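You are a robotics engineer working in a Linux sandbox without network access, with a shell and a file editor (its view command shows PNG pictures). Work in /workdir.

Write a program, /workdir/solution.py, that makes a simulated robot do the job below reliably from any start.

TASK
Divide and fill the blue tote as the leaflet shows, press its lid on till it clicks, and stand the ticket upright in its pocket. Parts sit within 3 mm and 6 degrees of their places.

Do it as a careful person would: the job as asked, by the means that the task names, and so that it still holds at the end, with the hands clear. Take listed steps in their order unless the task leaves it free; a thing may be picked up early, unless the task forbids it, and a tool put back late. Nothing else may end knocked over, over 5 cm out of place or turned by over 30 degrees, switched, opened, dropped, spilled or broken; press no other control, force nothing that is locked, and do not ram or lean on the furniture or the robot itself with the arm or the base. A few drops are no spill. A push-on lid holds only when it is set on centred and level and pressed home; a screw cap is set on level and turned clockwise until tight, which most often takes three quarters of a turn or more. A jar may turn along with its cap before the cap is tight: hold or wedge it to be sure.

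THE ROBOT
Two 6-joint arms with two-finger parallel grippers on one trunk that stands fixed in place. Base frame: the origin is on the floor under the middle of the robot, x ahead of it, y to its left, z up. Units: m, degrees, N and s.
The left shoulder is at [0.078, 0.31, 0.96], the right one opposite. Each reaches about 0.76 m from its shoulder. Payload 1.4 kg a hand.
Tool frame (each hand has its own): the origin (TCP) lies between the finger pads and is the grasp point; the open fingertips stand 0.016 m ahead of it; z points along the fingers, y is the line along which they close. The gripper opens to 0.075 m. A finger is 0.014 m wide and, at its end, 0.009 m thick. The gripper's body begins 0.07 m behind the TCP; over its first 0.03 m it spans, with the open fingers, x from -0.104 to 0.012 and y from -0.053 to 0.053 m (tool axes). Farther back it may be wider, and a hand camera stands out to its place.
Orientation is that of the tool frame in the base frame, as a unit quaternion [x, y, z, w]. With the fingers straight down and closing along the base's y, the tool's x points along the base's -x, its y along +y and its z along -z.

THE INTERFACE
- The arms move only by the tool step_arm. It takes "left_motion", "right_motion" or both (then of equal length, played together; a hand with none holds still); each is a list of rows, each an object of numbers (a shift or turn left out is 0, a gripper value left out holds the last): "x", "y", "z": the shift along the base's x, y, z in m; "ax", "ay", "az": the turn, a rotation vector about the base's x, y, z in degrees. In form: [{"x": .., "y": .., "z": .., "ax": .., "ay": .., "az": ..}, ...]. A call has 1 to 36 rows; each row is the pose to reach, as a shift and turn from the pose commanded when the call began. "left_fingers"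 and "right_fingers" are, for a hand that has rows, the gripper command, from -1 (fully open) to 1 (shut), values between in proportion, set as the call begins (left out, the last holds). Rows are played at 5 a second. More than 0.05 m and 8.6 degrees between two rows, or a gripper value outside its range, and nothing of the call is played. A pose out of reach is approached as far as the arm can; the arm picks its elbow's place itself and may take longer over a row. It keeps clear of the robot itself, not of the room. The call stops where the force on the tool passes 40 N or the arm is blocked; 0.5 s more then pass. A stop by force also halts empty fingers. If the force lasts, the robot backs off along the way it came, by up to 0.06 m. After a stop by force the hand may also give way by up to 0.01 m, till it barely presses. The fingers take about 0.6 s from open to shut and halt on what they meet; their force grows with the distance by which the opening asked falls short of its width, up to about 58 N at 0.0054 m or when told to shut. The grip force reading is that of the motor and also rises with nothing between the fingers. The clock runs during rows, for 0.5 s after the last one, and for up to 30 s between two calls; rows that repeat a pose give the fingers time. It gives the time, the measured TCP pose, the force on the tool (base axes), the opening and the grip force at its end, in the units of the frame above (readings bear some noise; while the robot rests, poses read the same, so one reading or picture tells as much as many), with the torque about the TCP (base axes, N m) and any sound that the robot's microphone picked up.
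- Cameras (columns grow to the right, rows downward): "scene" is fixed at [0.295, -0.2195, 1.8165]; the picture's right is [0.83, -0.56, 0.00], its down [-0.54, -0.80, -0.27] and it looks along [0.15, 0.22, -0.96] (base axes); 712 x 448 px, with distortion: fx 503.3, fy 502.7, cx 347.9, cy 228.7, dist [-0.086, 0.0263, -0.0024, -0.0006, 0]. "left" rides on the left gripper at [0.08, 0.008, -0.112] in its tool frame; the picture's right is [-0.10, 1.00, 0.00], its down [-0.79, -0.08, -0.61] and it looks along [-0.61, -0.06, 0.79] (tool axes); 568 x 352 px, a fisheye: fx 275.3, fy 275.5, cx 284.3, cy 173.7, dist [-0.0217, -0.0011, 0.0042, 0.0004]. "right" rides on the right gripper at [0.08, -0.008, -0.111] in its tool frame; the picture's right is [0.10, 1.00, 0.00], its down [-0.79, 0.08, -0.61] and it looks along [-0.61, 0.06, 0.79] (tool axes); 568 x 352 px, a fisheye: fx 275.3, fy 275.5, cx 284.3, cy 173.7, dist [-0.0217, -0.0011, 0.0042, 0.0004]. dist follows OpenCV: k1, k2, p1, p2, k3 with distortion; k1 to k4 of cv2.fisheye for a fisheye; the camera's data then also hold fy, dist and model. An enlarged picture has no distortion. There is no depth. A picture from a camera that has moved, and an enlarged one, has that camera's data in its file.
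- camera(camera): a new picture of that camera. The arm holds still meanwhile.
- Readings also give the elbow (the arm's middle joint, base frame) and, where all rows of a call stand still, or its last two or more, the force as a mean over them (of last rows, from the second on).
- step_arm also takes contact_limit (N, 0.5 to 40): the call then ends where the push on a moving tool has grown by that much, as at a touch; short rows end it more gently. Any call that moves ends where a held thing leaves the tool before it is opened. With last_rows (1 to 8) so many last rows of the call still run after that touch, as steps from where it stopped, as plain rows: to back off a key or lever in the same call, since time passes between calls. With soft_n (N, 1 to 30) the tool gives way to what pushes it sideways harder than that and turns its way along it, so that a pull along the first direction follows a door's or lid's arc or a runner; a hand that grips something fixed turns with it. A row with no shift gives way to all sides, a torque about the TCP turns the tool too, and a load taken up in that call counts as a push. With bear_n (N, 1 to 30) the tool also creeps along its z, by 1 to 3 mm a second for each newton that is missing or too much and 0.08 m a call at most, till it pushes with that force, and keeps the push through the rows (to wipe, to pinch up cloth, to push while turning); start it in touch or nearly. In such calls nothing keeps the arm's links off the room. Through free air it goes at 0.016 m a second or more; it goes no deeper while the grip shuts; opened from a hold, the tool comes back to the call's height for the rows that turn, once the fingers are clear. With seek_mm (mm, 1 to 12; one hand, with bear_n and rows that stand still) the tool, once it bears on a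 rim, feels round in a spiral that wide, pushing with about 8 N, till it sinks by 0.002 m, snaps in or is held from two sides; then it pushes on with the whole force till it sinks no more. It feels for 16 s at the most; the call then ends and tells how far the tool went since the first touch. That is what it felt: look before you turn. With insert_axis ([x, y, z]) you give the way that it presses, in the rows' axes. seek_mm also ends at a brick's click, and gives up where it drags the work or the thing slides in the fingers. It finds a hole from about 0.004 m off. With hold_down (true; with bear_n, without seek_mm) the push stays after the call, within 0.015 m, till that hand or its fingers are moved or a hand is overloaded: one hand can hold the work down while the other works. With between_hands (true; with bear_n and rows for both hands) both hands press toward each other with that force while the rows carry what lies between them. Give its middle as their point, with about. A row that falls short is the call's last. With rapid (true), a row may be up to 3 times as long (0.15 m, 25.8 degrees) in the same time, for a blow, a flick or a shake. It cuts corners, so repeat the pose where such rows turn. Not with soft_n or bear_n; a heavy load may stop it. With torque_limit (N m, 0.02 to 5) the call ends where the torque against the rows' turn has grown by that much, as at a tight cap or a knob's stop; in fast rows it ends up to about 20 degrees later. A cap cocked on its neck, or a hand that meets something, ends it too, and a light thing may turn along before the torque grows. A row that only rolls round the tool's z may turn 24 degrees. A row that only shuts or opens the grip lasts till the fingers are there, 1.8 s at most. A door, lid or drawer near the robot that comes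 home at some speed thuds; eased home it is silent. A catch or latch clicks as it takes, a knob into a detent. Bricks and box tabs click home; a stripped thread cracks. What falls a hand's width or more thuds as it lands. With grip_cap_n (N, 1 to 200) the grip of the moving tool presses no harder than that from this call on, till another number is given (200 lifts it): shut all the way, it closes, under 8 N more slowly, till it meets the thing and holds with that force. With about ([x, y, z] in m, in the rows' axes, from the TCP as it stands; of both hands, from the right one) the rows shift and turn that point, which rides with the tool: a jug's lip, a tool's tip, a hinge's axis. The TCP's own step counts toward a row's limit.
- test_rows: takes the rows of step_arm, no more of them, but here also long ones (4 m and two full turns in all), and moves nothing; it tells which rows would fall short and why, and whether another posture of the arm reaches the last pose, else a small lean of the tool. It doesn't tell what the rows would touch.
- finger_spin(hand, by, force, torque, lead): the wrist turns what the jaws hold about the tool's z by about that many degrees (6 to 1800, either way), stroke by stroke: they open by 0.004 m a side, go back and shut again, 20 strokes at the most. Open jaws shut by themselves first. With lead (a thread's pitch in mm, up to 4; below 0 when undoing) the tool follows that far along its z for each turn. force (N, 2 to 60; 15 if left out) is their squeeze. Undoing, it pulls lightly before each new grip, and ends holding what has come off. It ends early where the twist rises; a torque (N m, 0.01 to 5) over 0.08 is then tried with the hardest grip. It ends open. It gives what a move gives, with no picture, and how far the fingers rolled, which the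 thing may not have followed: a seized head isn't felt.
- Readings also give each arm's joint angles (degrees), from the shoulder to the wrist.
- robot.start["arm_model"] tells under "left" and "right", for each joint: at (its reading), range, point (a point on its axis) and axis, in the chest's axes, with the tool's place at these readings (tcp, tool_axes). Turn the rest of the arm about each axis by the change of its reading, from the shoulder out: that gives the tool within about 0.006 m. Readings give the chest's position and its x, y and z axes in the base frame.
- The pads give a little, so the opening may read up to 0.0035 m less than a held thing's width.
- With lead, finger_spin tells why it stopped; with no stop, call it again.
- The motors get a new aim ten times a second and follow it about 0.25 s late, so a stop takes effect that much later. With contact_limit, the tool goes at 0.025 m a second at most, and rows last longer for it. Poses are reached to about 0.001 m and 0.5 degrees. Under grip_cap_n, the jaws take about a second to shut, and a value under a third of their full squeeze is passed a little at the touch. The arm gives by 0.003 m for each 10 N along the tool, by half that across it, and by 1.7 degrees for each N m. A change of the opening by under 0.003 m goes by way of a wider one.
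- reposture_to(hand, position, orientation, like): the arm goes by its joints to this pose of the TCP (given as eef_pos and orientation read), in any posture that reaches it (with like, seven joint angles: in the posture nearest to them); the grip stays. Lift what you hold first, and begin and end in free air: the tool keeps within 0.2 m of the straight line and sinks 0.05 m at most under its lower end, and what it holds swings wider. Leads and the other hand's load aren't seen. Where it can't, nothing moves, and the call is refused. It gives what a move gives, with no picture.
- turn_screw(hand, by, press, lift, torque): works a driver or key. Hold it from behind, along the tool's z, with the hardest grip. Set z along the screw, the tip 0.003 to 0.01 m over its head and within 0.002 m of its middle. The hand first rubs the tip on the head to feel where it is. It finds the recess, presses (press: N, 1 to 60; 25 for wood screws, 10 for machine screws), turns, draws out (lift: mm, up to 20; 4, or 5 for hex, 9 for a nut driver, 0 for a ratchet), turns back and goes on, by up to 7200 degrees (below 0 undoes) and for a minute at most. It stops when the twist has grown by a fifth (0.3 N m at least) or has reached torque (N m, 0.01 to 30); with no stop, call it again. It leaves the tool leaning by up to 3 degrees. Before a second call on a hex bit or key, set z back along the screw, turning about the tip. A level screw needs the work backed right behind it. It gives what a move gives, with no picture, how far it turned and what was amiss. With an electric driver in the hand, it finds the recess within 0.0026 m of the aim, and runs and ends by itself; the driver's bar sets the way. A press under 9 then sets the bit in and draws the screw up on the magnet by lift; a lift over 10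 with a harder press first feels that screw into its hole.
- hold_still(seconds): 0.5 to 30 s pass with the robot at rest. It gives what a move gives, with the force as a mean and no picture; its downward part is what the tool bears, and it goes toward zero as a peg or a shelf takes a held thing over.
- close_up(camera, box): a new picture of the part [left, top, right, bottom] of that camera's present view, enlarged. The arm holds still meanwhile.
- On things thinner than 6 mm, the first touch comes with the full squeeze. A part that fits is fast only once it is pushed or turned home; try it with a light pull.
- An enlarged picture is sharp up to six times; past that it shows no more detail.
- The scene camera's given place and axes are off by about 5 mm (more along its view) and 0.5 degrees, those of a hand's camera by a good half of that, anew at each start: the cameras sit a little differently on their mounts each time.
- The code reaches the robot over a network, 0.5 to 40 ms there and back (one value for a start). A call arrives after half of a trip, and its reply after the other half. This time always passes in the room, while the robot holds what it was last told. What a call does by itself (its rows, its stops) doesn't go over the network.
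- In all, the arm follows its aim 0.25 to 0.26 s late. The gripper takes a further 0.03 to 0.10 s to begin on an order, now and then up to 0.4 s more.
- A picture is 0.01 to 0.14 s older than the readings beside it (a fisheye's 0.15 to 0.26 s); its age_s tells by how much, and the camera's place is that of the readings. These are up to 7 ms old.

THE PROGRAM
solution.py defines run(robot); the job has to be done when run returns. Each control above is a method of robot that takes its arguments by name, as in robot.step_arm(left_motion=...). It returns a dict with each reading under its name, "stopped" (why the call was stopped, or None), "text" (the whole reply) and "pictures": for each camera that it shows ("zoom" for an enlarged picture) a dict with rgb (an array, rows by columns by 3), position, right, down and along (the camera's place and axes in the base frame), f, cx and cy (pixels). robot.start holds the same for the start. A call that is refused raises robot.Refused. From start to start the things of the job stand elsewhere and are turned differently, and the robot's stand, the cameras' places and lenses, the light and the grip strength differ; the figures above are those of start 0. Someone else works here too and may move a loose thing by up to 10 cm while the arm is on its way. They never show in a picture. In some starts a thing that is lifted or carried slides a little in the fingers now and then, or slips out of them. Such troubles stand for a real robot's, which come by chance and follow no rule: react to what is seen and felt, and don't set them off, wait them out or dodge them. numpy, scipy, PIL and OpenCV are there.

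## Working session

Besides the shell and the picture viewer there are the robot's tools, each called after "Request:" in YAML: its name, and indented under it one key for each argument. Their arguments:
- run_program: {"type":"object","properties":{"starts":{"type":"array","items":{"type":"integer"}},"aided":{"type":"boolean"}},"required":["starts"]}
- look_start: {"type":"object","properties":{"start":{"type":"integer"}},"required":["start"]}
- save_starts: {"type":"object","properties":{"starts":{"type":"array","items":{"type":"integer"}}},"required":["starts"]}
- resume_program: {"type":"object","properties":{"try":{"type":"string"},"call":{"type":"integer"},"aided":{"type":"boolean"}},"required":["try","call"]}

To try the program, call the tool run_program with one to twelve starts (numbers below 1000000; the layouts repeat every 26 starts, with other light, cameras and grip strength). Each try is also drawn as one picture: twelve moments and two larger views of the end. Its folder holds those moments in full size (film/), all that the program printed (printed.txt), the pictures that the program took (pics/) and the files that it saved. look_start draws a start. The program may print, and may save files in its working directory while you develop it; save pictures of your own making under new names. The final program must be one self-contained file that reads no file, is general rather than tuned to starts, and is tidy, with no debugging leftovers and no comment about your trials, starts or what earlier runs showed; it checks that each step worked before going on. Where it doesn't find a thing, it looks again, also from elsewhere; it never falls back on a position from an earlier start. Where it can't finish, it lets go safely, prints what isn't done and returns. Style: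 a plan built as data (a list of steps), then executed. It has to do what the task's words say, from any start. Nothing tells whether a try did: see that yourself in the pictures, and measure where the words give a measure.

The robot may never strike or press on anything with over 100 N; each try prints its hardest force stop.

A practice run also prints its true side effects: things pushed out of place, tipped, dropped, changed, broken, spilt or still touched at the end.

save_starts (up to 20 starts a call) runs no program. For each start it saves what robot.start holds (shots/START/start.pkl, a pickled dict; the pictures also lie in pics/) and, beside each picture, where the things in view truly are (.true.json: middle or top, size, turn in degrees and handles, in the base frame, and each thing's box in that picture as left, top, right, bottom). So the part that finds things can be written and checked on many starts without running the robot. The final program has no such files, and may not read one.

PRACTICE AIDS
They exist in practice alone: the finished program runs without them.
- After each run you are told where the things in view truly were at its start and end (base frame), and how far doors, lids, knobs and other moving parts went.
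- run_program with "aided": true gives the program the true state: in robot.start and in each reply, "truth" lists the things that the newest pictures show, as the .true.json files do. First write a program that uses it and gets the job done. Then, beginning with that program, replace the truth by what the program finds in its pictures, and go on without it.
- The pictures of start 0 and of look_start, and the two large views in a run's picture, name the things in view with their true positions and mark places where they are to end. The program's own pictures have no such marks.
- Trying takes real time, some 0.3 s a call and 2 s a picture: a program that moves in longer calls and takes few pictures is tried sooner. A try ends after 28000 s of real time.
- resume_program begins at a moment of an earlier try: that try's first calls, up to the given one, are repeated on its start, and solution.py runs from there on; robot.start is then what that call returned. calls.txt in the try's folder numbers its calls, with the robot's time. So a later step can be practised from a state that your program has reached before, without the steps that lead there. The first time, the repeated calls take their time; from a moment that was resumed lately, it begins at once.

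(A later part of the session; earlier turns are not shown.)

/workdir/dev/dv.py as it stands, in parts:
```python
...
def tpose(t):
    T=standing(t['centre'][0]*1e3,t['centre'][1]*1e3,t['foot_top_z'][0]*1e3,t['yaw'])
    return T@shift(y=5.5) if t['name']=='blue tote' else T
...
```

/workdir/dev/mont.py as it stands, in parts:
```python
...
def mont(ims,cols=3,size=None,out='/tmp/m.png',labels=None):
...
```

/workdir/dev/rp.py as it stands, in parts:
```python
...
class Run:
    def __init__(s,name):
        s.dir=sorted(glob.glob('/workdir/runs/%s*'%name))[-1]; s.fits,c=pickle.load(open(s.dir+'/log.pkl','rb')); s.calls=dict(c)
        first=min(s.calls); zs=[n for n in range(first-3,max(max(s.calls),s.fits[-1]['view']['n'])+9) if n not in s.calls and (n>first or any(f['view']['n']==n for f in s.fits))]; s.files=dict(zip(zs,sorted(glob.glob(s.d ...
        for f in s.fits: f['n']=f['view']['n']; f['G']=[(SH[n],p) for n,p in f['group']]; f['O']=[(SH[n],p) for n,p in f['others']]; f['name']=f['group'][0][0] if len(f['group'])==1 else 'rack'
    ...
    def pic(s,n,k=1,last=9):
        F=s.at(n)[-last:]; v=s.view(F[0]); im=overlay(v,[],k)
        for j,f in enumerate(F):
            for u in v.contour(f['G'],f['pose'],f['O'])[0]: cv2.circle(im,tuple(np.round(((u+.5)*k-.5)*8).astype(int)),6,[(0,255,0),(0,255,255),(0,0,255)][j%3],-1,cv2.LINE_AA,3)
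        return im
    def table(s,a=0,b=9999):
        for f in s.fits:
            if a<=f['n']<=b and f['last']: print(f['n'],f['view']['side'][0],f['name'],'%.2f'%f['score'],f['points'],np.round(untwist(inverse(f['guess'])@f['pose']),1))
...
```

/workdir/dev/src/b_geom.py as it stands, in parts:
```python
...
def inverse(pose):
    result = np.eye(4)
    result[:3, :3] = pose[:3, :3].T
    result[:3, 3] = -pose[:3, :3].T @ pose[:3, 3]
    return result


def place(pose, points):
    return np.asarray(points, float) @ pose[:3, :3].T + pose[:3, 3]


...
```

```bash
cd /workdir/dev; sed -n 52,58p ../runs/029_start62/notes.txt | cut -c1-200; python3 - <<'E'
from rp import *
R=Run('029_start62')
for k in range(71,80):
    c=R.calls.get(k)
    if c: print(k,c['time'],c['left_eef_pos'],c['left_width'],c['left_grip_force'],c['left_ft_force'],c['stopped'] and c['stopped'][:90],c.get('heard'))
R=Run('029_start55'); R.table(528,566)
mont([R.pic(n,1) for n in (531,539,549)]+[cv2.imread(R.files[n]) for n in (539,549,564)],3,568,labels=(531,539,549,539,549,564))
E
grep -n "TAKE ticket" -A24 ../runs/029_start74/notes.txt | grep -v miss | cut -c1-220; tail -8 ../runs/029_start74/notes.txt | grep PLACED
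```

```text
#74 hover tote [-4.2 -0.6 -7.9  0.  -0.9 -0.1]
#75 miss [ 0.   0.7  0.   0.2 -0.1 -0. ] [ 0.   0.7  6.6 -7.3  0.   0. ]
#76 hover tote [ 1.9  0.8  5.2 -0.1  0.8 -0.1]
#77 miss [ 0.2 -0.5  0.5 -0.4 -0.   0.1] [ 0.   0.7  6.5 -7.3  0.   0. ]
#78 hover tote [ 0.2 -2.  -1.8  0.2 -0.3  0.2]
#79 miss [-0.1 -0.6  1.3 -1.   0.  -0. ] [ 0.   0.7  6.6 -7.3  0.   0. ]
#80 hover tote [ 0.3  0.7  0.5 -0.1 -0.3 -0.2]
71 150.3 [0.4715, 0.1643, 0.8527] 0.0 44.7 [-5.7, 1.7, -1.7] None None
73 153.0 [0.4766, 0.1649, 0.8294] 0.0235 0.1 [-0.8, 0.7, 0.7] None None
75 156.9 [0.4715, 0.1669, 0.8172] 0.0235 0.0 [1.1, 1.3, 0.1] None None
77 160.0 [0.4717, 0.1647, 0.8236] 0.0235 0.0 [-1.6, 1.1, 2.6] None None
79 163.1 [0.4726, 0.1673, 0.8209] 0.0235 0.0 [-0.9, 0.1, 0.2] None None
529 l rack 0.64 219 [ 2.1 -0.6  0.3  0.9  0.7  0.2]
529 l ticket 0.83 65 [ 0.4 -0.  -0.   1.9 -0.   0. ]
529 l rack 0.71 216 [ 0.  -0.   0.   0.4  0.7 -0. ]
529 l ticket 0.84 65 [ 0.1 -0.  -0.   0.   0.   0. ]
529 l rack 0.72 216 [ 0.  -0.   0.   0.4  0.6 -0. ]
531 l rack 0.75 314 [ 0.2  1.5 -0.8 -1.  -0.1  0.1]
531 l ticket 0.78 63 [ 0.1 -0.  -0.   1.7 -0.   0. ]
531 l rack 0.78 312 [ 0.   0.2 -0.2 -0.5  0.5 -0. ]
531 l ticket 0.81 63 [ 0.1 -0.  -0.  -0.1 -0.   0. ]
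531 l rack 0.79 312 [ 0.   0.  -0.  -0.5  0.4 -0. ]
537 l ticket 1.00 74 [ 2.3 -0.9  0.  -0.8  0.4 -0.1]
537 l closed tote 0.82 236 [-1.3  1.3  0.1 -0.6 -0.   0.1]
539 l ticket 0.96 27 [ 0.  -0.1 -0.1  0.1 -0.1  0.1]
539 l ticket 0.96 27 [-0.  -0.1 -0.1  0.2 -0.1  0.1]
539 l closed tote 0.83 262 [ 0.6 -0.1 -0.4  0.   0.1  0.1]
549 l closed tote 0.78 250 [1.6 1.5 0.1 0.3 0.2 0.2]
552 l ticket 1.00 74 [ 0.1 -0.1  0.1 -0.   0.1  0. ]
552 l closed tote 0.82 245 [-3.1 -1.2  0.9 -0.2 -0.2 -0.2]
554 l ticket 0.96 26 [ 0.  -0.1 -0.1  0.1 -0.1  0.1]
554 l ticket 0.96 26 [-0.  -0.1 -0.1  0.1 -0.1  0.1]
554 l closed tote 0.85 265 [ 2.  -0.8 -0.9 -0.2 -0.  -0. ]
564 l closed tote 0.78 241 [ 0.9  2.1  0.   0.  -0.2  0.3]
510:#620 TAKE ticket left 0 3.9
512-#622 hover rack [-0.9 -1.6  4.4 -0.   6.6  0.1]
514-#624 hover rack [ 0.6  0.3 -0.7 -0.1  0.6  0. ]
515-#625 down [-1.6  0.2 -0.4 -0.1 -0.   0. ]
516-#626 width 62.4
518-#630 hover tote [-4.7  1.4  3.5 -0.1  0.4  0.1]
520-#632 hover tote [-0.1 -1.3 -1.2  0.3  0.7  0. ]
521-#632 go [   4.6    0.2   44.1  127.1 -127.4   -0.5]
522-#633 go (22, 17) [-44.8 -64.4  24.1  19.  -65.2  18.8] [ 8.3  4.7 -1. ] [-5.6, 5.0, 2.8]
523-#634 go (22, 17) [-44.3 -60.   23.3  19.5 -59.7  18.2] [ 8.1  4.6 -0.1] [-3.0, -0.8, 1.4]
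524-#635 go (38, 15) [-39.8 -60.3  23.8  23.8 -60.   16.2] [ 8.2  6.8 -0.2] [-5.9, 1.3, 2.5]
525-#636 go (41, 15) [-38.7 -60.4  23.5  24.8 -60.1  15.8] [ 8.2  7.  -0.2] [-5.6, 2.0, 2.5]
526-#637 go (44, 15) [-35.2 -59.9  22.4  28.3 -59.6  14.7] [ 8.2  7.  -0.1] [-6.1, 1.6, 2.5]
527-#638 go (47, 15) [-32.7 -60.1  22.4  30.9 -59.7  14.7] [ 8.2  7.  -0.1] [-6.4, 1.6, 2.1]
528-#639 go (50, 15) [-29.9 -60.   21.8  33.6 -59.5  14.1] [ 8.1  7.  -0. ] [-3.9, -0.2, 1.3]
529-#640 go (53, 15) [-30.5 -60.6  21.9  32.9 -60.2  13.4] [ 8.2  7.7 -0.2] [-6.9, 2.4, 1.5]
530-#641 go (34, 8, 6.5) [-31.1 -60.5  16.   32.7 -60.2  10.9] [ 7.7  4.5 -0.1] [3.3, -3.9, 2.6]
531-#642 go True [-32.3 -62.6  15.8  31.5 -62.7  10. ]
533-#647 PLACED True True [ 0.1  0.4  2.2 -0.8 -0.1 -0.3] [0]
#647 PLACED True True [ 0.1  0.4  2.2 -0.8 -0.1 -0.3] [0]
#651 PLACED True False [-0.  0.  0.  0. -0.  0.] [0]
#654 PLACED True True [ 0.1  0.4  2.4 -0.4 -0.3 -0.2] [0]
```

View /tmp/m.png

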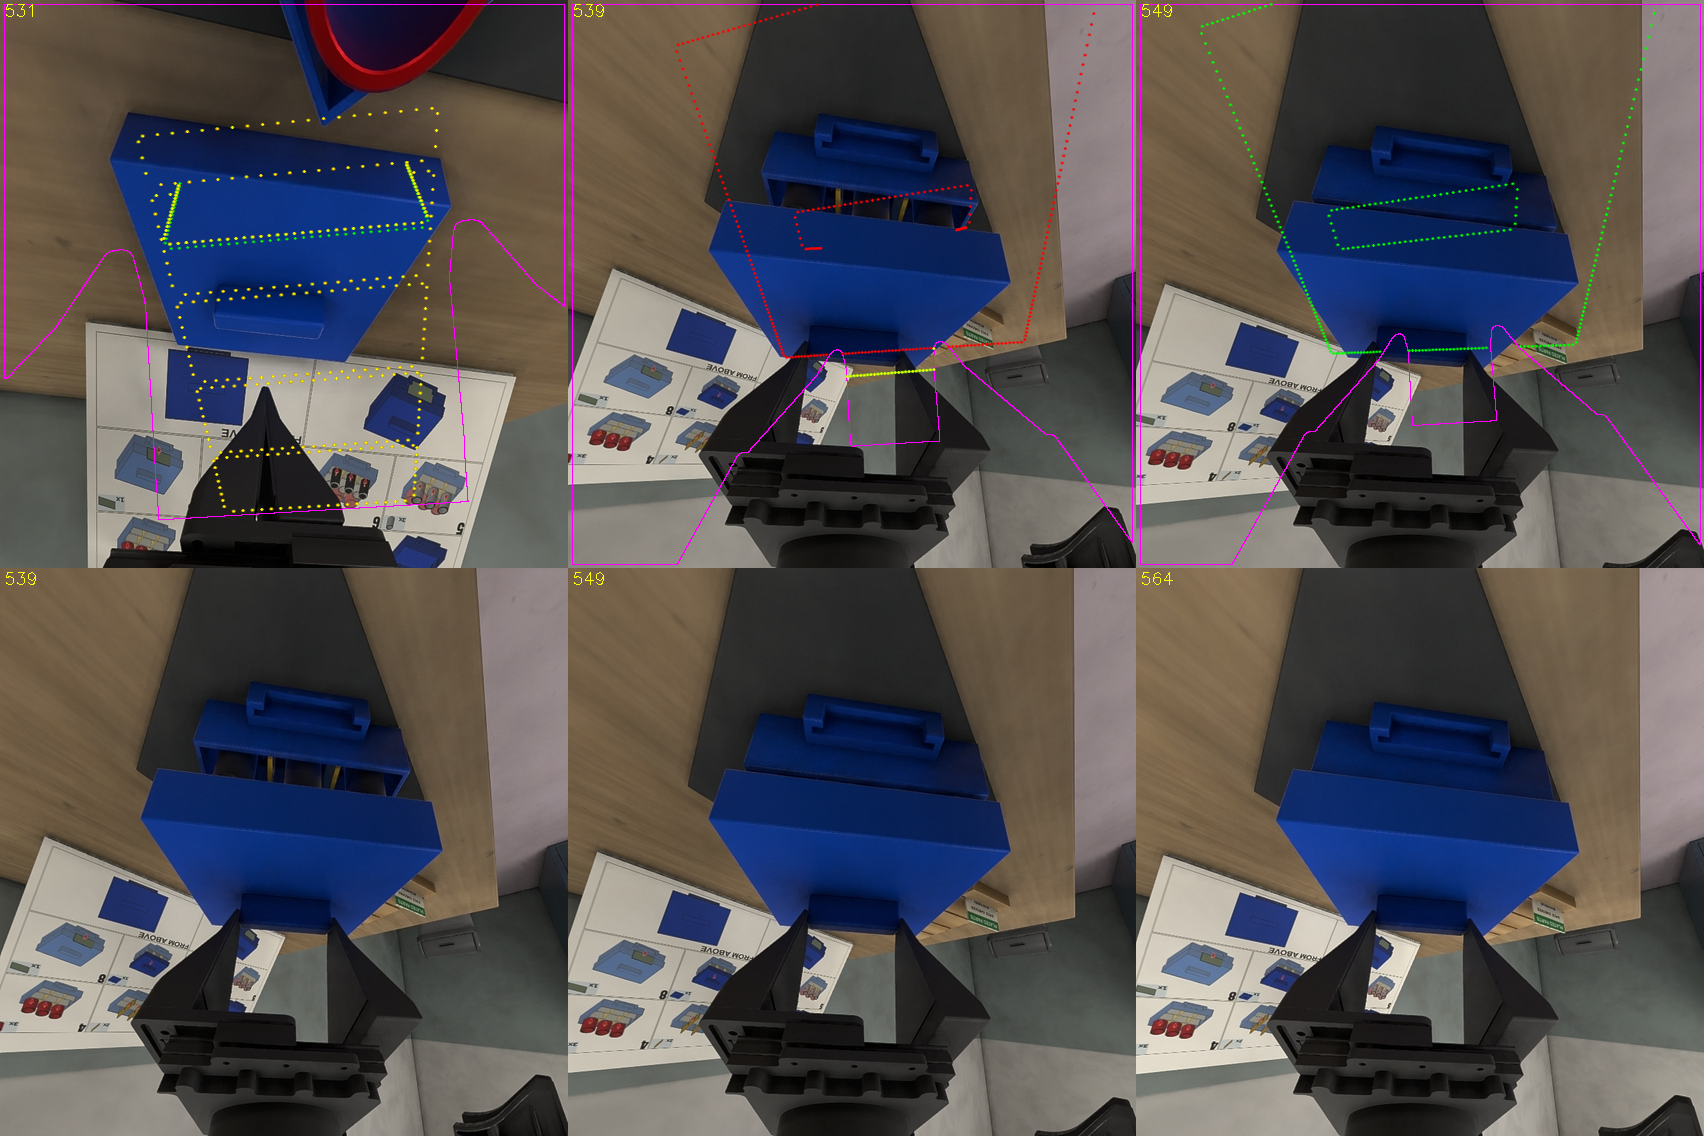

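```bash
cd /workdir/runs/029_start55; ls pics | grep png | wc -l; ls pics | grep png | head -5; ls pics | grep png | tail -5; grep -c close_up calls.txt; ls pics | grep png | sed 's/.*_//' | sort | uniq -c; ls pics | grep zoom.png | cut -d_ -f1 | tr '\n' ' ' | cut -c1-1500; grep close_up calls.txt | cut -d' ' -f1 | tr '\n' ' ' | cut -c1-600
```

```text
301
000_left.png
000_right.png
000_scene.png
003_zoom.png
004_zoom.png
981_zoom.png
983_zoom.png
985_zoom.png
995_zoom.png
998_zoom.png
298
      1 left.png
      1 right.png
      1 scene.png
    298 zoom.png
003 004 007 008 012 013 016 017 020 022 025 029 033 035 038 042 046 048 059 063 065 068 070 077 079 081 087 090 092 098 1000 100 1011 1016 1018 1028 1031 1033 1035 1037 1039 103 1049 1052 1055 105 1065 1068 1070 107 1080 1084 110 112 114 120 122 125 132 134 136 138 141 143 147 150 154 156 162 165 168 174 177 179 181 183 185 191 194 197 203 205 207 210 212 217 219 222 228 230 235 237 239 241 245 247 250 255 258 260 262 268 270 272 276 278 281 283 285 287 289 291 296 300 302 307 309 311 317 321 323 328 331 333 335 340 342 344 350 352 354 356 361 363 365 367 373 375 377 379 381 383 388 392 394 400 402 404 406 408 414 416 418 420 425 427 429 431 433 436 438 440 445 447 449 454 456 459 464 468 470 476 478 484 488 490 492 497 499 504 509 511 517 519 521 526 531 533 538 540 542 544 546 548 550 552 556 558 561 566 568 570 572 579 581 588 590 600 603 605 615 618 621 623 625 635 638 640 642 644 654 660 662 664 674 677 679 681 692 695 697 699 701 703 705 715 718 720 731 736 738 748 751 753 763 766 769 771 781 784 786 796 801 803 814 817 819 829 832 834 836 846 849 851 853 856 866 871 873 875 877 887 890 892 902 906 908 918 921 923 925 935 940 942 953 956 958 960 962 964 966 968 978 981 983 985 995 998 
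3 4 6 7 10 11 13 14 16 18 20 23 26 28 30 33 36 38 47 50 52 54 56 61 63 65 70 72 74 79 81 83 85 87 89 91 93 98 100 102 108 110 112 114 116 118 122 124 128 130 135 138 140 146 148 150 152 154 156 161 164 166 172 174 176 178 180 185 187 189 195 197 201 203 205 207 211 213 215 220 223 225 227 232 234 236 240 242 244 246 248 250 252 254 259 262 264 269 271 273 278 282 284 289 291 293 295 300 302 304 309 311 313 315 320 322 324 326 331 333 335 337 339 341 346 349 351 357 359 361 363 365 370 372 374 376 381 383 385 387 389 391 393 395 400 402 404 409 411 413 418 422 424 430 432 437 441 443 445 450 45
```

```bash
cd /workdir/dev; sed -i "s|sorted(glob.glob(s.dir+'/pics/\*zoom.png'))|sorted(glob.glob(s.dir+'/pics/*zoom.png'),key=lambda p:int(p.split('/')[-1].split('_')[0]))|" rp.py; python3 - <<'E'
from rp import *
R=Run('029_start55'); R2=Run('029_start74')
mont([R.pic(n,1) for n in (539,549)]+[R2.pic(642)]+[cv2.imread(R.files[n]) for n in (539,549)]+[cv2.imread(R2.files[642])],3,568,labels=(539,549,'74:642',539,549,'74:642'))
E
```

```text
(no output)
```

View /tmp/m.png

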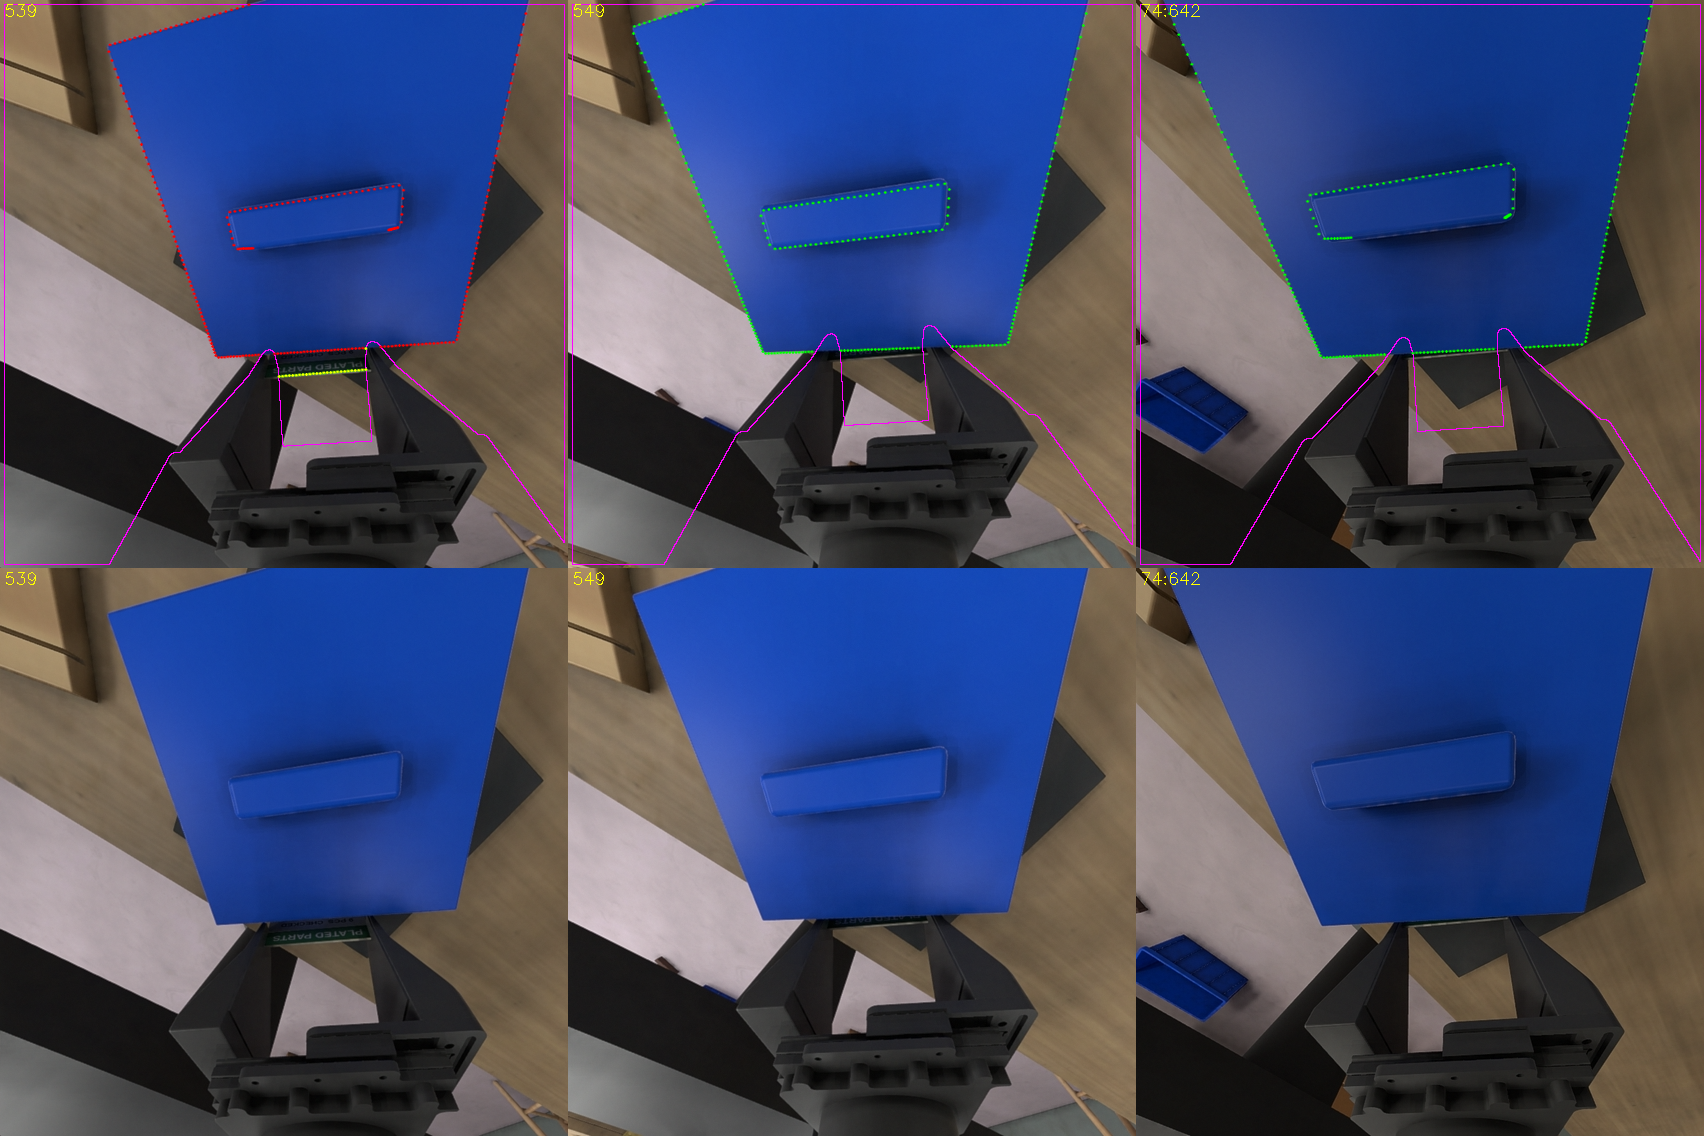

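```bash
cd /workdir/dev; sed -n 59,66p ../runs/029_start62/notes.txt | cut -c1-200; python3 - <<'E'
from rp import *
R=Run('029_start62')
for k in range(81,90):
    c=R.calls.get(k)
    if c: print(k,c['time'],c['left_eef_pos'],c['left_width'],c['left_grip_force'],c['left_ft_force'],c['left_ft_torque'],c['stopped'] and c['stopped'][:90],c.get('heard'))
E
grep -n "doesn't go into its cell" -B26 ../runs/029_start74/notes.txt | grep -v miss | head -24 | cut -c1-200; for s in 52 74 55 61 75; do echo $s; grep PLACED ../runs/029_start$s/notes.txt | grep -v "PLACED True" | sed 's/PLACED//; s/divider//; s/(True, True)//' | cut -c1-120; done
```

```text
#81 down [-0.9  0.3  0.1 -0.1  0.  -0.3]
#82 trouble the left arm stopped: stopped in row 1 (left hand): the force on the tool passed its limit at 40 N (the readings are from after the stop); the commanded pose is now the measured one
#83 YAW -95.57926751575826 -43.01809909739421
#84 miss [-0.1  0.5 -1.4  0.7  0.  -0.3] [ 0.   2.6  2.1 -4.7 -0.   0. ]
#86 miss [-0.   0.8 -0.7  0.4  0.1 -0.3] [ 0.  -0.5  4.3 -3.8  0.   0. ]
#88 miss [ 0.2  0.8 -1.2  1.5  0.1  0. ] [ 0.   0.2  3.1 -3.3  0.   0. ]
#91 miss [-0.6  1.2 -3.7  2.5 -0.9 -0.7] [ 0.   0.1  3.2 -3.3  0.   0. ]
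#94 miss [ 0.2 -0.7  2.3 -1.1 -0.5  0.4] [ 0.   0.9 -0.9 -0.   0.   0. ]
81 164.8 [0.4729, 0.1654, 0.7936] 0.0235 0.1 [1.1, 0.4, 1.8] [-0.02, 0.06, -0.04] None None
82 165.7 [0.4712, 0.1676, 0.793] 0.002 58.2 [-4.3, 1.0, -1.0] [0.08, 0.02, -0.02] stopped in row 1 (left hand): the force on the tool passed its limit at 40 N (the readings None
83 167.9 [0.4778, 0.1657, 0.8705] 0.002 58.2 [9.1, -2.8, 0.0] [0.09, 0.01, -0.02] None None
84 171.5 [0.4757, 0.1668, 0.8557] 0.002 57.7 [-4.2, 2.3, -1.9] [0.06, 0.01, -0.03] None None
86 175.0 [0.4426, 0.1247, 0.9092] 0.002 58.5 [2.3, -1.7, 0.5] [0.11, 0.01, -0.02] None None
88 179.2 [0.4245, 0.0692, 0.891] 0.002 57.7 [2.1, -1.7, -0.7] [0.07, 0.12, -0.05] None None
282-#356 hover tote [-1.3 -0.8 -5.4 -0.1  0.7  0.1]
284-#358 hover tote [-0.8  0.8  1.  -0.2  0.2 -0. ]
286-#360 hover tote [ 0.7  0.6  6.8  0.3 -0.2 -0.1]
287-#361 lower 28 [ 2.3  0.7 34.8  0.4 -0.9 -0.2] [2.2, 2.5, 0.6]
289-#364 hover tote [-1.5 -0.2 -7.5  0.   0.6  0. ]
291-#366 hover tote [ 1.2 -0.3  2.6 -0.1 -0.2 -0. ]
293-#368 hover tote [ 0.6 -0.3  1.8 -0.4 -0.4  0.1]
294-#369 lower 28 [ 1.7  0.1 39.7 -0.2 -0.8 -0.1] [2.7, 0.9, 0.4]
296-#372 hover tote [-1.9  1.  -4.1  0.4  0.7 -0.1]
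298-#374 hover tote [ 0.6 -0.   0.6 -0.2 -0.4 -0.2]
299-#375 lower 28 [ 3.6  0.5 41.5 -0.1 -1.2 -0.1] [2.3, 2.9, -0.3]
301-#378 hover tote [-0.3  1.5 -0.6  0.3  0.1  0.5]
303-#380 hover tote [ 2.2 -0.8  8.7  0.  -0.4 -0.1]
305-#382 hover tote [ 0.3  0.4 -1.7  0.  -0.5 -0.2]
306-#383 lower 28 [ 2.3  0.5 37.1  0.1 -1.1 -0.2] [1.4, 0.6, -0.6]
307:#384 trouble the black tube doesn't go into its cell
--
327-#407 hover tote [ 0.4 -1.1  0.2 -0.2 -0.2  0.1]
329-#409 hover tote [ 2.8 -0.1  6.9  0.2 -0.5  0.2]
331-#411 hover tote [-1.1 -0.1 -2.   0.1 -0.  -0.2]
333-#413 hover tote [ 0.6  0.1  0.9 -0.3 -0.4  0.1]
334-#414 lower 28 [ 3.   1.6 39.1 -0.1 -1.1 -0. ] [1.5, 1.5, 0.2]
336-#417 hover tote [-0.2 -0.5 -2.6 -0.1  0.2  0.1]
338-#419 hover tote [ 1.7  0.5  6.1  0.2 -0.4 -0.1]
52
#107  long   [ 0.  11.5  4.6] [ 0.  -1.5  0.6 -2.1 -0.   0.1]
#123  long   [  0.  -26.    4.6] [ 0.  -2.   0.6 -2.3 -0.1 -0. ]
#161  short   [-20.1   0.    5. ] [ 0.  -1.4  1.  -1.9  0.   0. ]
#194  short   [21.8  0.   5.4] [ 0.  -0.3  1.4  0.3 -0.4  0.2]
#222  red sleeve  [-1.3 33.6  3.8] [-0.9  1.3 -0.2  0.   0.1 -0. ]
74
#65  long   [ 0.  11.8  4. ] [ 0.  -1.2 -0.  -1.5 -0.2  0.2]
#83  long   [  0.  -25.6   3.9] [ 0.  -1.6 -0.1 -2.  -0.   0.1]
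#104  short   [-20.3   0.    4.5] [ 0.  -1.2  0.5 -1.3 -0.3 -0.1]
#129  short   [22.9 -0.1  3.1] [-0.1 -1.4 -0.9 -1.3 -0.6 -0. ]
#149  red sleeve  [-0.6 33.   3.7] [-1.6 -0.2 -0.3  0.   0.1 -0. ]
#173  red sleeve  [-43.3  34.5   3.9] [-0.3  0.  -0.1  0.  -0.1 -0. ]
#216  red sleeve  [42.4 34.5  3.7] [-0.6 -0.  -0.3 -0.  -0.1  0. ]
#241  chrome ferrule  [-0.3 -5.6  4. ] [-0.2  0.3  0.   0.  -0.   0. ]
#264  chrome ferrule  [-44.1  -6.5   4. ] [-1.   1.1  0.  -0.1 -0.1 -0. ]
#293  chrome ferrule  [42.  -8.2  3.9] [-2.7  1.  -0.1  0.1 -0.1 -0. ]
#312  chrome ferrule  [43.1 -7.8  4. ] [-1.9 -1.2 -0.   0.  -0.   0. ]
#331  black tube  [ -1.4 -38.    4.1] [-2.3 -0.8  0.1  0.  -0.   0. ]
#526  black tube  [ -0.4 -39.    4.1] [ 0.9  0.6  0.1 -0.  -0.  -0. ]
#547  black tube  [-43.2 -42.    4.1] [-2.  -0.3  0.1  0.  -0.1  0. ]
#573  black tube  [ 42.  -42.6   4. ] [-2.8  0.3  0.   0.  -0.1  0. ]
#593  black tube  [ 44.1 -38.2   4. ] [-1.4  1.5  0.  -0.  -0.  -0. ]
55
#70  long   [ 0.  12.   4.9] [ 0.  -1.   0.9 -1.4 -0.5 -0.1]
#98  long   [  0.  -24.5   5. ] [ 0.  -0.5  1.  -0.7 -0.6 -0.1]
#135  short   [-20.6   0.    6. ] [ 0.  -0.9  2.  -1.2 -1.   0.1]
#161  short   [21.7  0.   5.4] [ 0.  -0.2  1.4 -0.8 -0.9  0.1]
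#185  red sleeve  [-0.6 33.3  3.7] [-1.2  0.6 -0.3  0.   0.1  0. ]
#220  red sleeve  [-41.5  36.3   3.7] [-0.4 -2.3 -0.3  0.   0.1  0. ]
#259  red sleeve  [41.  33.9  3.7] [-1.9  1.  -0.3 -0.   0.   0. ]
#278  chrome ferrule  [-2.6 -6.9  4. ] [-2.   2.1  0.  -0.  -0.   0. ]
#300  chrome ferrule  [ 0.3 -5.1  4.1] [ 0.3 -0.4  0.1 -0.1 -0.   0. ]
#320  chrome ferrule  [-42.5  -8.4   3.9] [-2.9 -0.5 -0.1 -0.  -0.1 -0. ]
#346  chrome ferrule  [-42.8  -4.7   3.9] [ 0.8 -0.2 -0.1 -0.  -0.   0. ]
#370  chrome ferrule  [43.3 -7.   4. ] [-1.5 -0.3 -0.  -0.  -0.1  0. ]
#400  black tube  [ -0.9 -41.7   4.1] [-1.7  0.9  0.1 -0.  -0.   0. ]
#418  black tube  [-42.2 -42.2   4. ] [-2.3 -0.2  0.  -0.  -0.1  0. ]
#437  black tube  [-44.  -41.9   4.1] [-2.1  0.5  0.1  0.1 -0.1  0. ]
#457  black tube  [ 43.8 -42.9   4. ] [-2.9 -0.8  0.   0.  -0.  -0. ]
#478  black tube  [ 43.6 -42.4   4. ] [-2.2 -1.2  0.   0.  -0.  -0. ]
61
#103  long   [-0.  14.7  3.7] [ 0.  -1.7 -0.3 -2.3 -0.1  0.1]
#129  long   [  0.  -23.7   2.5] [-0.  -0.3 -1.5 -0.8 -0.4 -0.1]
#152  short   [-22.5  -0.    4.7] [-0.   1.   0.7  1.   0.2 -0. ]
#185  short   [20.1 -0.   6.1] [-0.   1.4  2.1  1.4  0.6  0.2]
#209  red sleeve  [-0.5 36.4  3.6] [-1.8 -1.  -0.4  0.   0.  -0. ]
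#228  red sleeve  [-40.8  35.4   3.6] [-2.4 -0.3 -0.4  0.   0.1  0. ]
#247  red sleeve  [45.1 35.5  3.6] [-2.2  0.8 -0.4  0.   0.1 -0. ]
#269  chrome ferrule  [ 0.9 -3.1  4. ] [-2.5 -0.4 -0.   0.  -0.  -0. ]
#293  chrome ferrule  [-1.2 -4.8  4.1] [ 0.  -1.4  0.1  0.1 -0.  -0. ]
#367  chrome ferrule  [-42.3  -4.2   4. ] [-1.4 -0.4  0.  -0.  -0.1 -0. ]
75
#71  long   [ 0.  13.4  2.7] [-0.  -0.4 -1.3 -0.3 -0.4  0. ]
#99  long   [ -0.  -23.4   3.2] [ 0.  -0.6 -0.8 -0.9  0.1  0. ]
```

```bash
cd /workdir/dev; cat > s1.py <<'E'
from rp import *
import re,sys
def nums(s): return np.array([float(x) for x in re.findall(r'-?\d+\.?\d*(?:e-?\d+)?',s)])
def notes(d):
    out=[]
    for l in open(d+'/notes.txt'):
        m=re.match(r'#(\d+) (\S+) ?(.*)',l)
        if m: out.append((int(m[1]),m[2],m[3]))
    return out
if __name__=='__main__':
  rows=[]
  for d in sorted(glob.glob('/workdir/runs/02[79]_*')):
    N=notes(d); R=Run(d.split('/')[-1])
    for i,(n,k,r) in enumerate(N):
        if k=='miss' and i+1<len(N) and N[i+1][1]=='hover' and i>2:
            v=nums(r); e=nums(N[i+1][2])[-6:]; rep=N[i-1][1]=='hover'
            rows.append(np.r_[v,e,rep,i>3 and N[i-3][1]=='hover' and rep])
  A=np.array(rows); print(len(A))
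  for lo,hi in ((-9,-1),(-1,-0.3),(-0.3,0.3),(0.3,0.8),(0.8,1.3),(1.3,2),(2,3),(3,9)):
    for sel,nm in ((A[:,18]==1,'repeat'),):
        m=(A[:,7]>lo)&(A[:,7]<=hi)&sel
        if m.sum()>2: print(lo,hi,m.sum(),'miss sd',A[m,:6].std(0),'err rms',np.sqrt((A[m,12:15]**2).mean(0)),'j2 move',A[m,8].mean().round(1))
E
python3 s1.py; grep -A12 "^#35[3-9]" ../runs/029_start74/notes.txt | head -24 | cut -c1-150
```

```text
781
-1 -0.3 18 miss sd [0.11 0.37 0.78 0.46 0.1  0.2 ] err rms [1.35 1.98 4.67] j2 move 9.2
-0.3 0.3 79 miss sd [0.1  0.36 0.78 0.62 0.16 0.16] err rms [1.58 0.99 4.09] j2 move 7.8
0.3 0.8 33 miss sd [0.1  0.4  0.92 0.59 0.13 0.16] err rms [3.28 1.37 2.91] j2 move 6.8
0.8 1.3 54 miss sd [0.12 0.4  0.86 0.7  0.19 0.13] err rms [2.08 1.26 3.65] j2 move 6.1
1.3 2 81 miss sd [0.12 0.4  0.5  0.43 0.17 0.16] err rms [1.7  1.02 2.99] j2 move 5.1
2 3 158 miss sd [0.14 0.29 0.46 0.42 0.2  0.17] err rms [1.53 1.26 1.52] j2 move 4.2
3 9 105 miss sd [0.13 0.38 0.53 0.62 0.26 0.18] err rms [1.28 1.47 3.48] j2 move 4.8
#353 lower 28 [ 1.6  0.6 34.  -0.1 -0.5  0. ] [3.4, 3.1, 0.3]
#355 miss [-0.   0.8 -0.7  0.4  0.  -0.1] [ 0.  -1.8 11.3 -9.6  0.   0. ]
#356 hover tote [-1.3 -0.8 -5.4 -0.1  0.7  0.1]
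#357 miss [ 0.1  0.  -0.4  0.5  0.2  0. ] [ 0.   0.   7.9 -7.9  0.   0. ]
#358 hover tote [-0.8  0.8  1.  -0.2  0.2 -0. ]
#359 miss [ 0.1 -0.2 -0.8  0.9  0.1  0.1] [ 0.   0.   7.9 -7.9  0.   0. ]
#360 hover tote [ 0.7  0.6  6.8  0.3 -0.2 -0.1]
#361 lower 28 [ 2.3  0.7 34.8  0.4 -0.9 -0.2] [2.2, 2.5, 0.6]
#363 miss [-0.1  0.8 -0.1 -0.  -0.2  0. ] [ 0.  -1.7 11.1 -9.5  0.   0. ]
#364 hover tote [-1.5 -0.2 -7.5  0.   0.6  0. ]
#365 miss [-0.1 -0.3  0.1 -0.1 -0.1 -0. ] [ 0.   0.   7.9 -7.9  0.   0. ]
#366 hover tote [ 1.2 -0.3  2.6 -0.1 -0.2 -0. ]
#367 miss [ 0.1 -0.6  0.9 -0.7  0.2 -0.2] [ 0.   0.1  7.7 -7.9  0.   0. ]
#368 hover tote [ 0.6 -0.3  1.8 -0.4 -0.4  0.1]
#369 lower 28 [ 1.7  0.1 39.7 -0.2 -0.8 -0.1] [2.7, 0.9, 0.4]
#371 miss [ 0.   0.8 -1.   0.8  0.   0.3] [ 0.  -1.7 11.1 -9.5  0.   0. ]
#372 hover tote [-1.9  1.  -4.1  0.4  0.7 -0.1]
#373 miss [ 0.  -0.6  1.1 -0.9  0.   0.1] [ 0.   0.   7.9 -7.9  0.   0. ]
```

```bash
cd /workdir/dev; cat > s2.py <<'E'
from s1 import *
rows=[]
for d in sorted(sum([glob.glob('/workdir/runs/%s*'%a) for a in sys.argv[1:]],[])):
    N=notes(d); R=Run(d.split('/')[-1]); side=''
    for i,(n,k,r) in enumerate(N):
        if k=='TAKE': side=r
        if k=='PLACED' and r.split()[0] in ('red','chrome','black'):
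            f=R.at(n)[-1]; tr=f['view']['truth']
            if not tr: continue
            nm=f['name']; v=nums(r); low=nums([x for x in N[:i] if x[1]=='lower'][-1][2])[1:7]
            tt=[t for t in tr if t['name']=='blue tote']; 
            if not tt: continue
            T=tpose(tt[0]); P=[place(inverse(T),np.array(t['centre'])*1e3)[:2] for t in tr if t['name']==NM[nm]]
            if not P: continue
            p=min(P,key=lambda p:np.linalg.norm(p-v[:2]))
            G=inverse(R.at(n)[-2]['guess'])@f['guess'] if 0 else None
            tote=R.at(n)[-2]['pose']; g=inverse(tote)@f['guess']
            true=place(inverse(g),np.r_[p,4])[:2]
            rows.append(np.r_[low[:3],v[3:5],true]); print(d[-2:],n,side,'| lower',low[:3],'seen',v[3:5],'true',np.round(true,1),'tote',np.round(p-g[:2,3],1),'%.2f %d'%(f['score'],f['points']))
A=np.array(rows); print(A.mean(0),A.std(0)); print('seen-true',(A[:,3:5]-A[:,5:7]).mean(0),(A[:,3:5]-A[:,5:7]).std(0),'lower-true',(A[:,:2]-A[:,5:7]).mean(0),(A[:,:2]-A[:,5:7]).std(0))
E
python3 s2.py 027 029
```

```text
26 205 red sleeve right 22 2.9 | lower [2.1 0.8 1. ] seen [0.2 0.2] true [-0.2 -0.1] tote [ 0.1 -0.2] 0.66 139
26 230 red sleeve left 22 3.3 | lower [ 1.9 -1.9 -0.2] seen [ 0.2 -0.6] true [ 0.9 -1.3] tote [ 1.2 -1. ] 0.55 135
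26 273 red sleeve right 22 3.7 | lower [ 1.1  2.1 11.3] seen [-1.3  2.7] true [-0.9  2. ] tote [-1.8  1.3] 0.54 121
26 293 chrome ferrule right 22 2.8 | lower [ 0.3  0.5 -1.8] seen [-2.1  1.2] true [-1.6  1.3] tote [-1.3 -1.6] 0.71 131
26 311 chrome ferrule right 22 3.4 | lower [1.  0.7 2.5] seen [0.6 1. ] true [0.6 0.8] tote [-0.8  0.6] 0.73 137
26 333 chrome ferrule right 22 4.7 | lower [ 0.1  1.3 -0.3] seen [-0.7  1. ] true [-0.4  1. ] tote [-1.  -0.4] 0.64 134
26 357 chrome ferrule right 22 3.8 | lower [ 2.3  1.3 -1.4] seen [-0.1  0.2] true [0.2 0.4] tote [-0.4  0.2] 0.72 135
26 375 black tube right 22 2.8 | lower [ 2.  -0.8 -0.5] seen [-0.3 -0.8] true [ 0.4 -0.7] tote [0.7 0.4] 0.73 129
26 393 black tube right 22 3.2 | lower [-0.3  0.4 -0.2] seen [-2.4 -0.2] true [-1.9 -0.6] tote [ 0.6 -1.9] 0.76 126
26 411 black tube right 34 5.8 | lower [-0.1  1.  -0.6] seen [-2.1 -0.1] true [-1.3  0.2] tote [-0.2 -1.3] 0.74 122
26 430 black tube left 22 3.9 | lower [-0.9  0.5  0.1] seen [-3.   0.7] true [-3.3  0.5] tote [-1.4 -3.1] 0.72 125
26 451 black tube right 28 5.6 | lower [ 1.1  1.5 -0.9] seen [-2.6  1.2] true [-2.  1.] tote [-1.5 -1.7] 0.73 124
26 477 black tube right 28 5.7 | lower [ 0.2  0.4 -2.4] seen [-2.8  0.1] true [-2.4  0.1] tote [-0.7 -2.3] 0.67 123
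29 191 red sleeve right 22 2.9 | lower [ 1.5 -0.6 -1.1] seen [-0.2 -0.2] true [ 0.4 -0.8] tote [0.7 0.6] 0.58 129
52 222 red sleeve right 22 2.9 | lower [1.2 1.8 0.9] seen [-0.9  1.3] true [-1.   1.2] tote [-1.2 -1. ] 0.64 138
55 185 red sleeve right 22 2.9 | lower [ 1.5  1.3 -0.1] seen [-1.2  0.6] true [-0.3  0.6] tote [-0.6 -0.3] 0.67 135
55 220 red sleeve right 22 3.6 | lower [ 1.3 -1.8  7.1] seen [-0.4 -2.3] true [-0. -2.] tote [1.  1.8] 0.52 125
55 259 red sleeve right 22 3.8 | lower [ 0.8  1.9 -1.3] seen [-1.9  1. ] true [-1.4  1.1] tote [-1.8 -0.2] 0.58 119
55 278 chrome ferrule left 22 3.3 | lower [-0.6 -0.3  1.9] seen [-2.   2.1] true [-1.4  1.8] tote [-2.1 -0.9] 0.65 133
55 300 chrome ferrule right 22 3.5 | lower [ 1.3 -0.1  1.7] seen [ 0.3 -0.4] true [ 1.4 -0.2] tote [-0.1  1.4] 0.73 137
55 320 chrome ferrule right 22 4.6 | lower [-0.2 -0.6 -0.4] seen [-2.9 -0.5] true [-2.3 -0.6] tote [ 0.6 -2.3] 0.74 129
55 346 chrome ferrule right 22 6.2 | lower [ 0.6 -0.2  0.8] seen [ 0.8 -0.2] true [1.2 0.4] tote [-0.4  1.2] 0.72 138
55 370 chrome ferrule right 22 4.8 | lower [ 0.5  0.3 -1.7] seen [-1.5 -0.3] true [-1.2 -0.4] tote [ 0.4 -1.2] 0.73 132
55 400 black tube right 22 3.1 | lower [ 1.7 -0.  -1.4] seen [-1.7  0.9] true [-1.1  1.1] tote [-1.1 -1.1] 0.72 125
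55 418 black tube right 22 3.5 | lower [ 0.9 -0.5 -0.7] seen [-2.3 -0.2] true [-2.  -0.2] tote [ 0.8 -1.8] 0.70 128
55 437 black tube left 22 5.8 | lower [ 0.7 -1.  -1. ] seen [-2.1  0.5] true [-2.1  0.1] tote [-0.7 -2. ] 0.72 129
55 457 black tube right 22 3.5 | lower [-0.  -0.7 -1.7] seen [-2.9 -0.8] true [-2.1 -0.7] tote [ 0.7 -2.1] 0.66 125
55 478 black tube left 22 6.0 | lower [ 0.9 -3.   1.4] seen [-2.2 -1.2] true [-1.9 -1.2] tote [ 0.7 -2.1] 0.65 128
61 209 red sleeve left 22 3.2 | lower [ 0.4 -0.5 -0.3] seen [-1.8 -1. ] true [-0.8 -0.9] tote [-0.7  1. ] 0.63 131
61 228 red sleeve left 28 3.8 | lower [-0.5 -0.4 -1.1] seen [-2.4 -0.3] true [-1.4 -0. ] tote [1.3 0.4] 0.56 132
61 247 red sleeve right 46 5.3 | lower [-1.8  3.  -1.8] seen [-2.2  0.8] true [-1.8  0.4] tote [1.6 1. ] 0.58 115
61 269 chrome ferrule left 22 3.2 | lower [ 0.2 -1.2 -1.2] seen [-2.5 -0.4] true [-2.2 -0.1] tote [1.1 2. ] 0.62 123
61 293 chrome ferrule left 22 4.2 | lower [ 2.6 -2.3  1.9] seen [ 0.  -1.4] true [ 0.5 -1.3] tote [-1.4  0.2] 0.61 129
61 367 chrome ferrule left 34 5.3 | lower [ 0.3 -0.8  0.5] seen [-1.4 -0.4] true [-1.3 -0.1] tote [0.8 1. ] 0.80 118
74 149 red sleeve left 22 3.1 | lower [-0.1 -1.  -1.3] seen [-1.6 -0.2] true [-1.5  0.5] tote [-1.2 -1.1] 0.67 123
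74 173 red sleeve left 46 4.9 | lower [ 2.2  0.3 -0.1] seen [-0.3  0. ] true [ 0.4 -0.3] tote [ 0.4 -0.2] 0.59 125
74 216 red sleeve left 58 5.4 | lower [ 1.8 -0.1  0.2] seen [-0.6 -0. ] true [-0.8  0.5] tote [-0.8  0.5] 0.48 108
74 241 chrome ferrule left 28 3.8 | lower [0.5 0.1 0.9] seen [-0.2  0.3] true [0.7 0.7] tote [-0.5  0.9] 0.72 133
74 264 chrome ferrule right 40 5.2 | lower [1.3 0.5 0.6] seen [-1.   1.1] true [0.1 1.4] tote [-1.4  0.1] 0.74 125
74 293 chrome ferrule right 46 5.1 | lower [ 0.3  1.5 -1.1] seen [-2.7  1. ] true [-0.8  1.7] tote [-1.7 -0.8] 0.65 122
74 312 chrome ferrule left 22 6.5 | lower [-0.1 -1.8 -1.5] seen [-1.9 -1.2] true [-1.2 -0.3] tote [-0.3 -1.2] 0.68 128
74 331 black tube left 22 3.4 | lower [ 0.  -0.8 -1.7] seen [-2.3 -0.8] true [-2.4 -0.9] tote [-1.5  2.1] 0.55 123
74 526 black tube right 34 4.5 | lower [ 4.   1.  17.6] seen [0.9 0.6] true [2.3 1.3] tote [-0.7  2.6] 0.66 127
74 547 black tube left 28 4.2 | lower [ 0.9 -0.8 -1.2] seen [-2.  -0.3] true [-0.7 -0.2] tote [-0.  -0.7] 0.72 125
74 573 black tube right 40 4.3 | lower [ 0.5  0.6 -0.4] seen [-2.8  0.3] true [-1.   0.6] tote [-0.8 -0.8] 0.70 120
74 593 black tube left 22 6.0 | lower [-0.   1.9  4.7] seen [-1.4  1.5] true [-1.2  1.6] tote [1.3 1.6] 0.54 122
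[ 0.77  0.08  0.56 -1.38  0.14 -0.84  0.2 ] [1.02 1.24 3.48 1.11 0.94 1.18 0.92]
seen-true [-0.54 -0.06] [0.49 0.36] lower-true [ 1.61 -0.13] [0.86 0.85]
```

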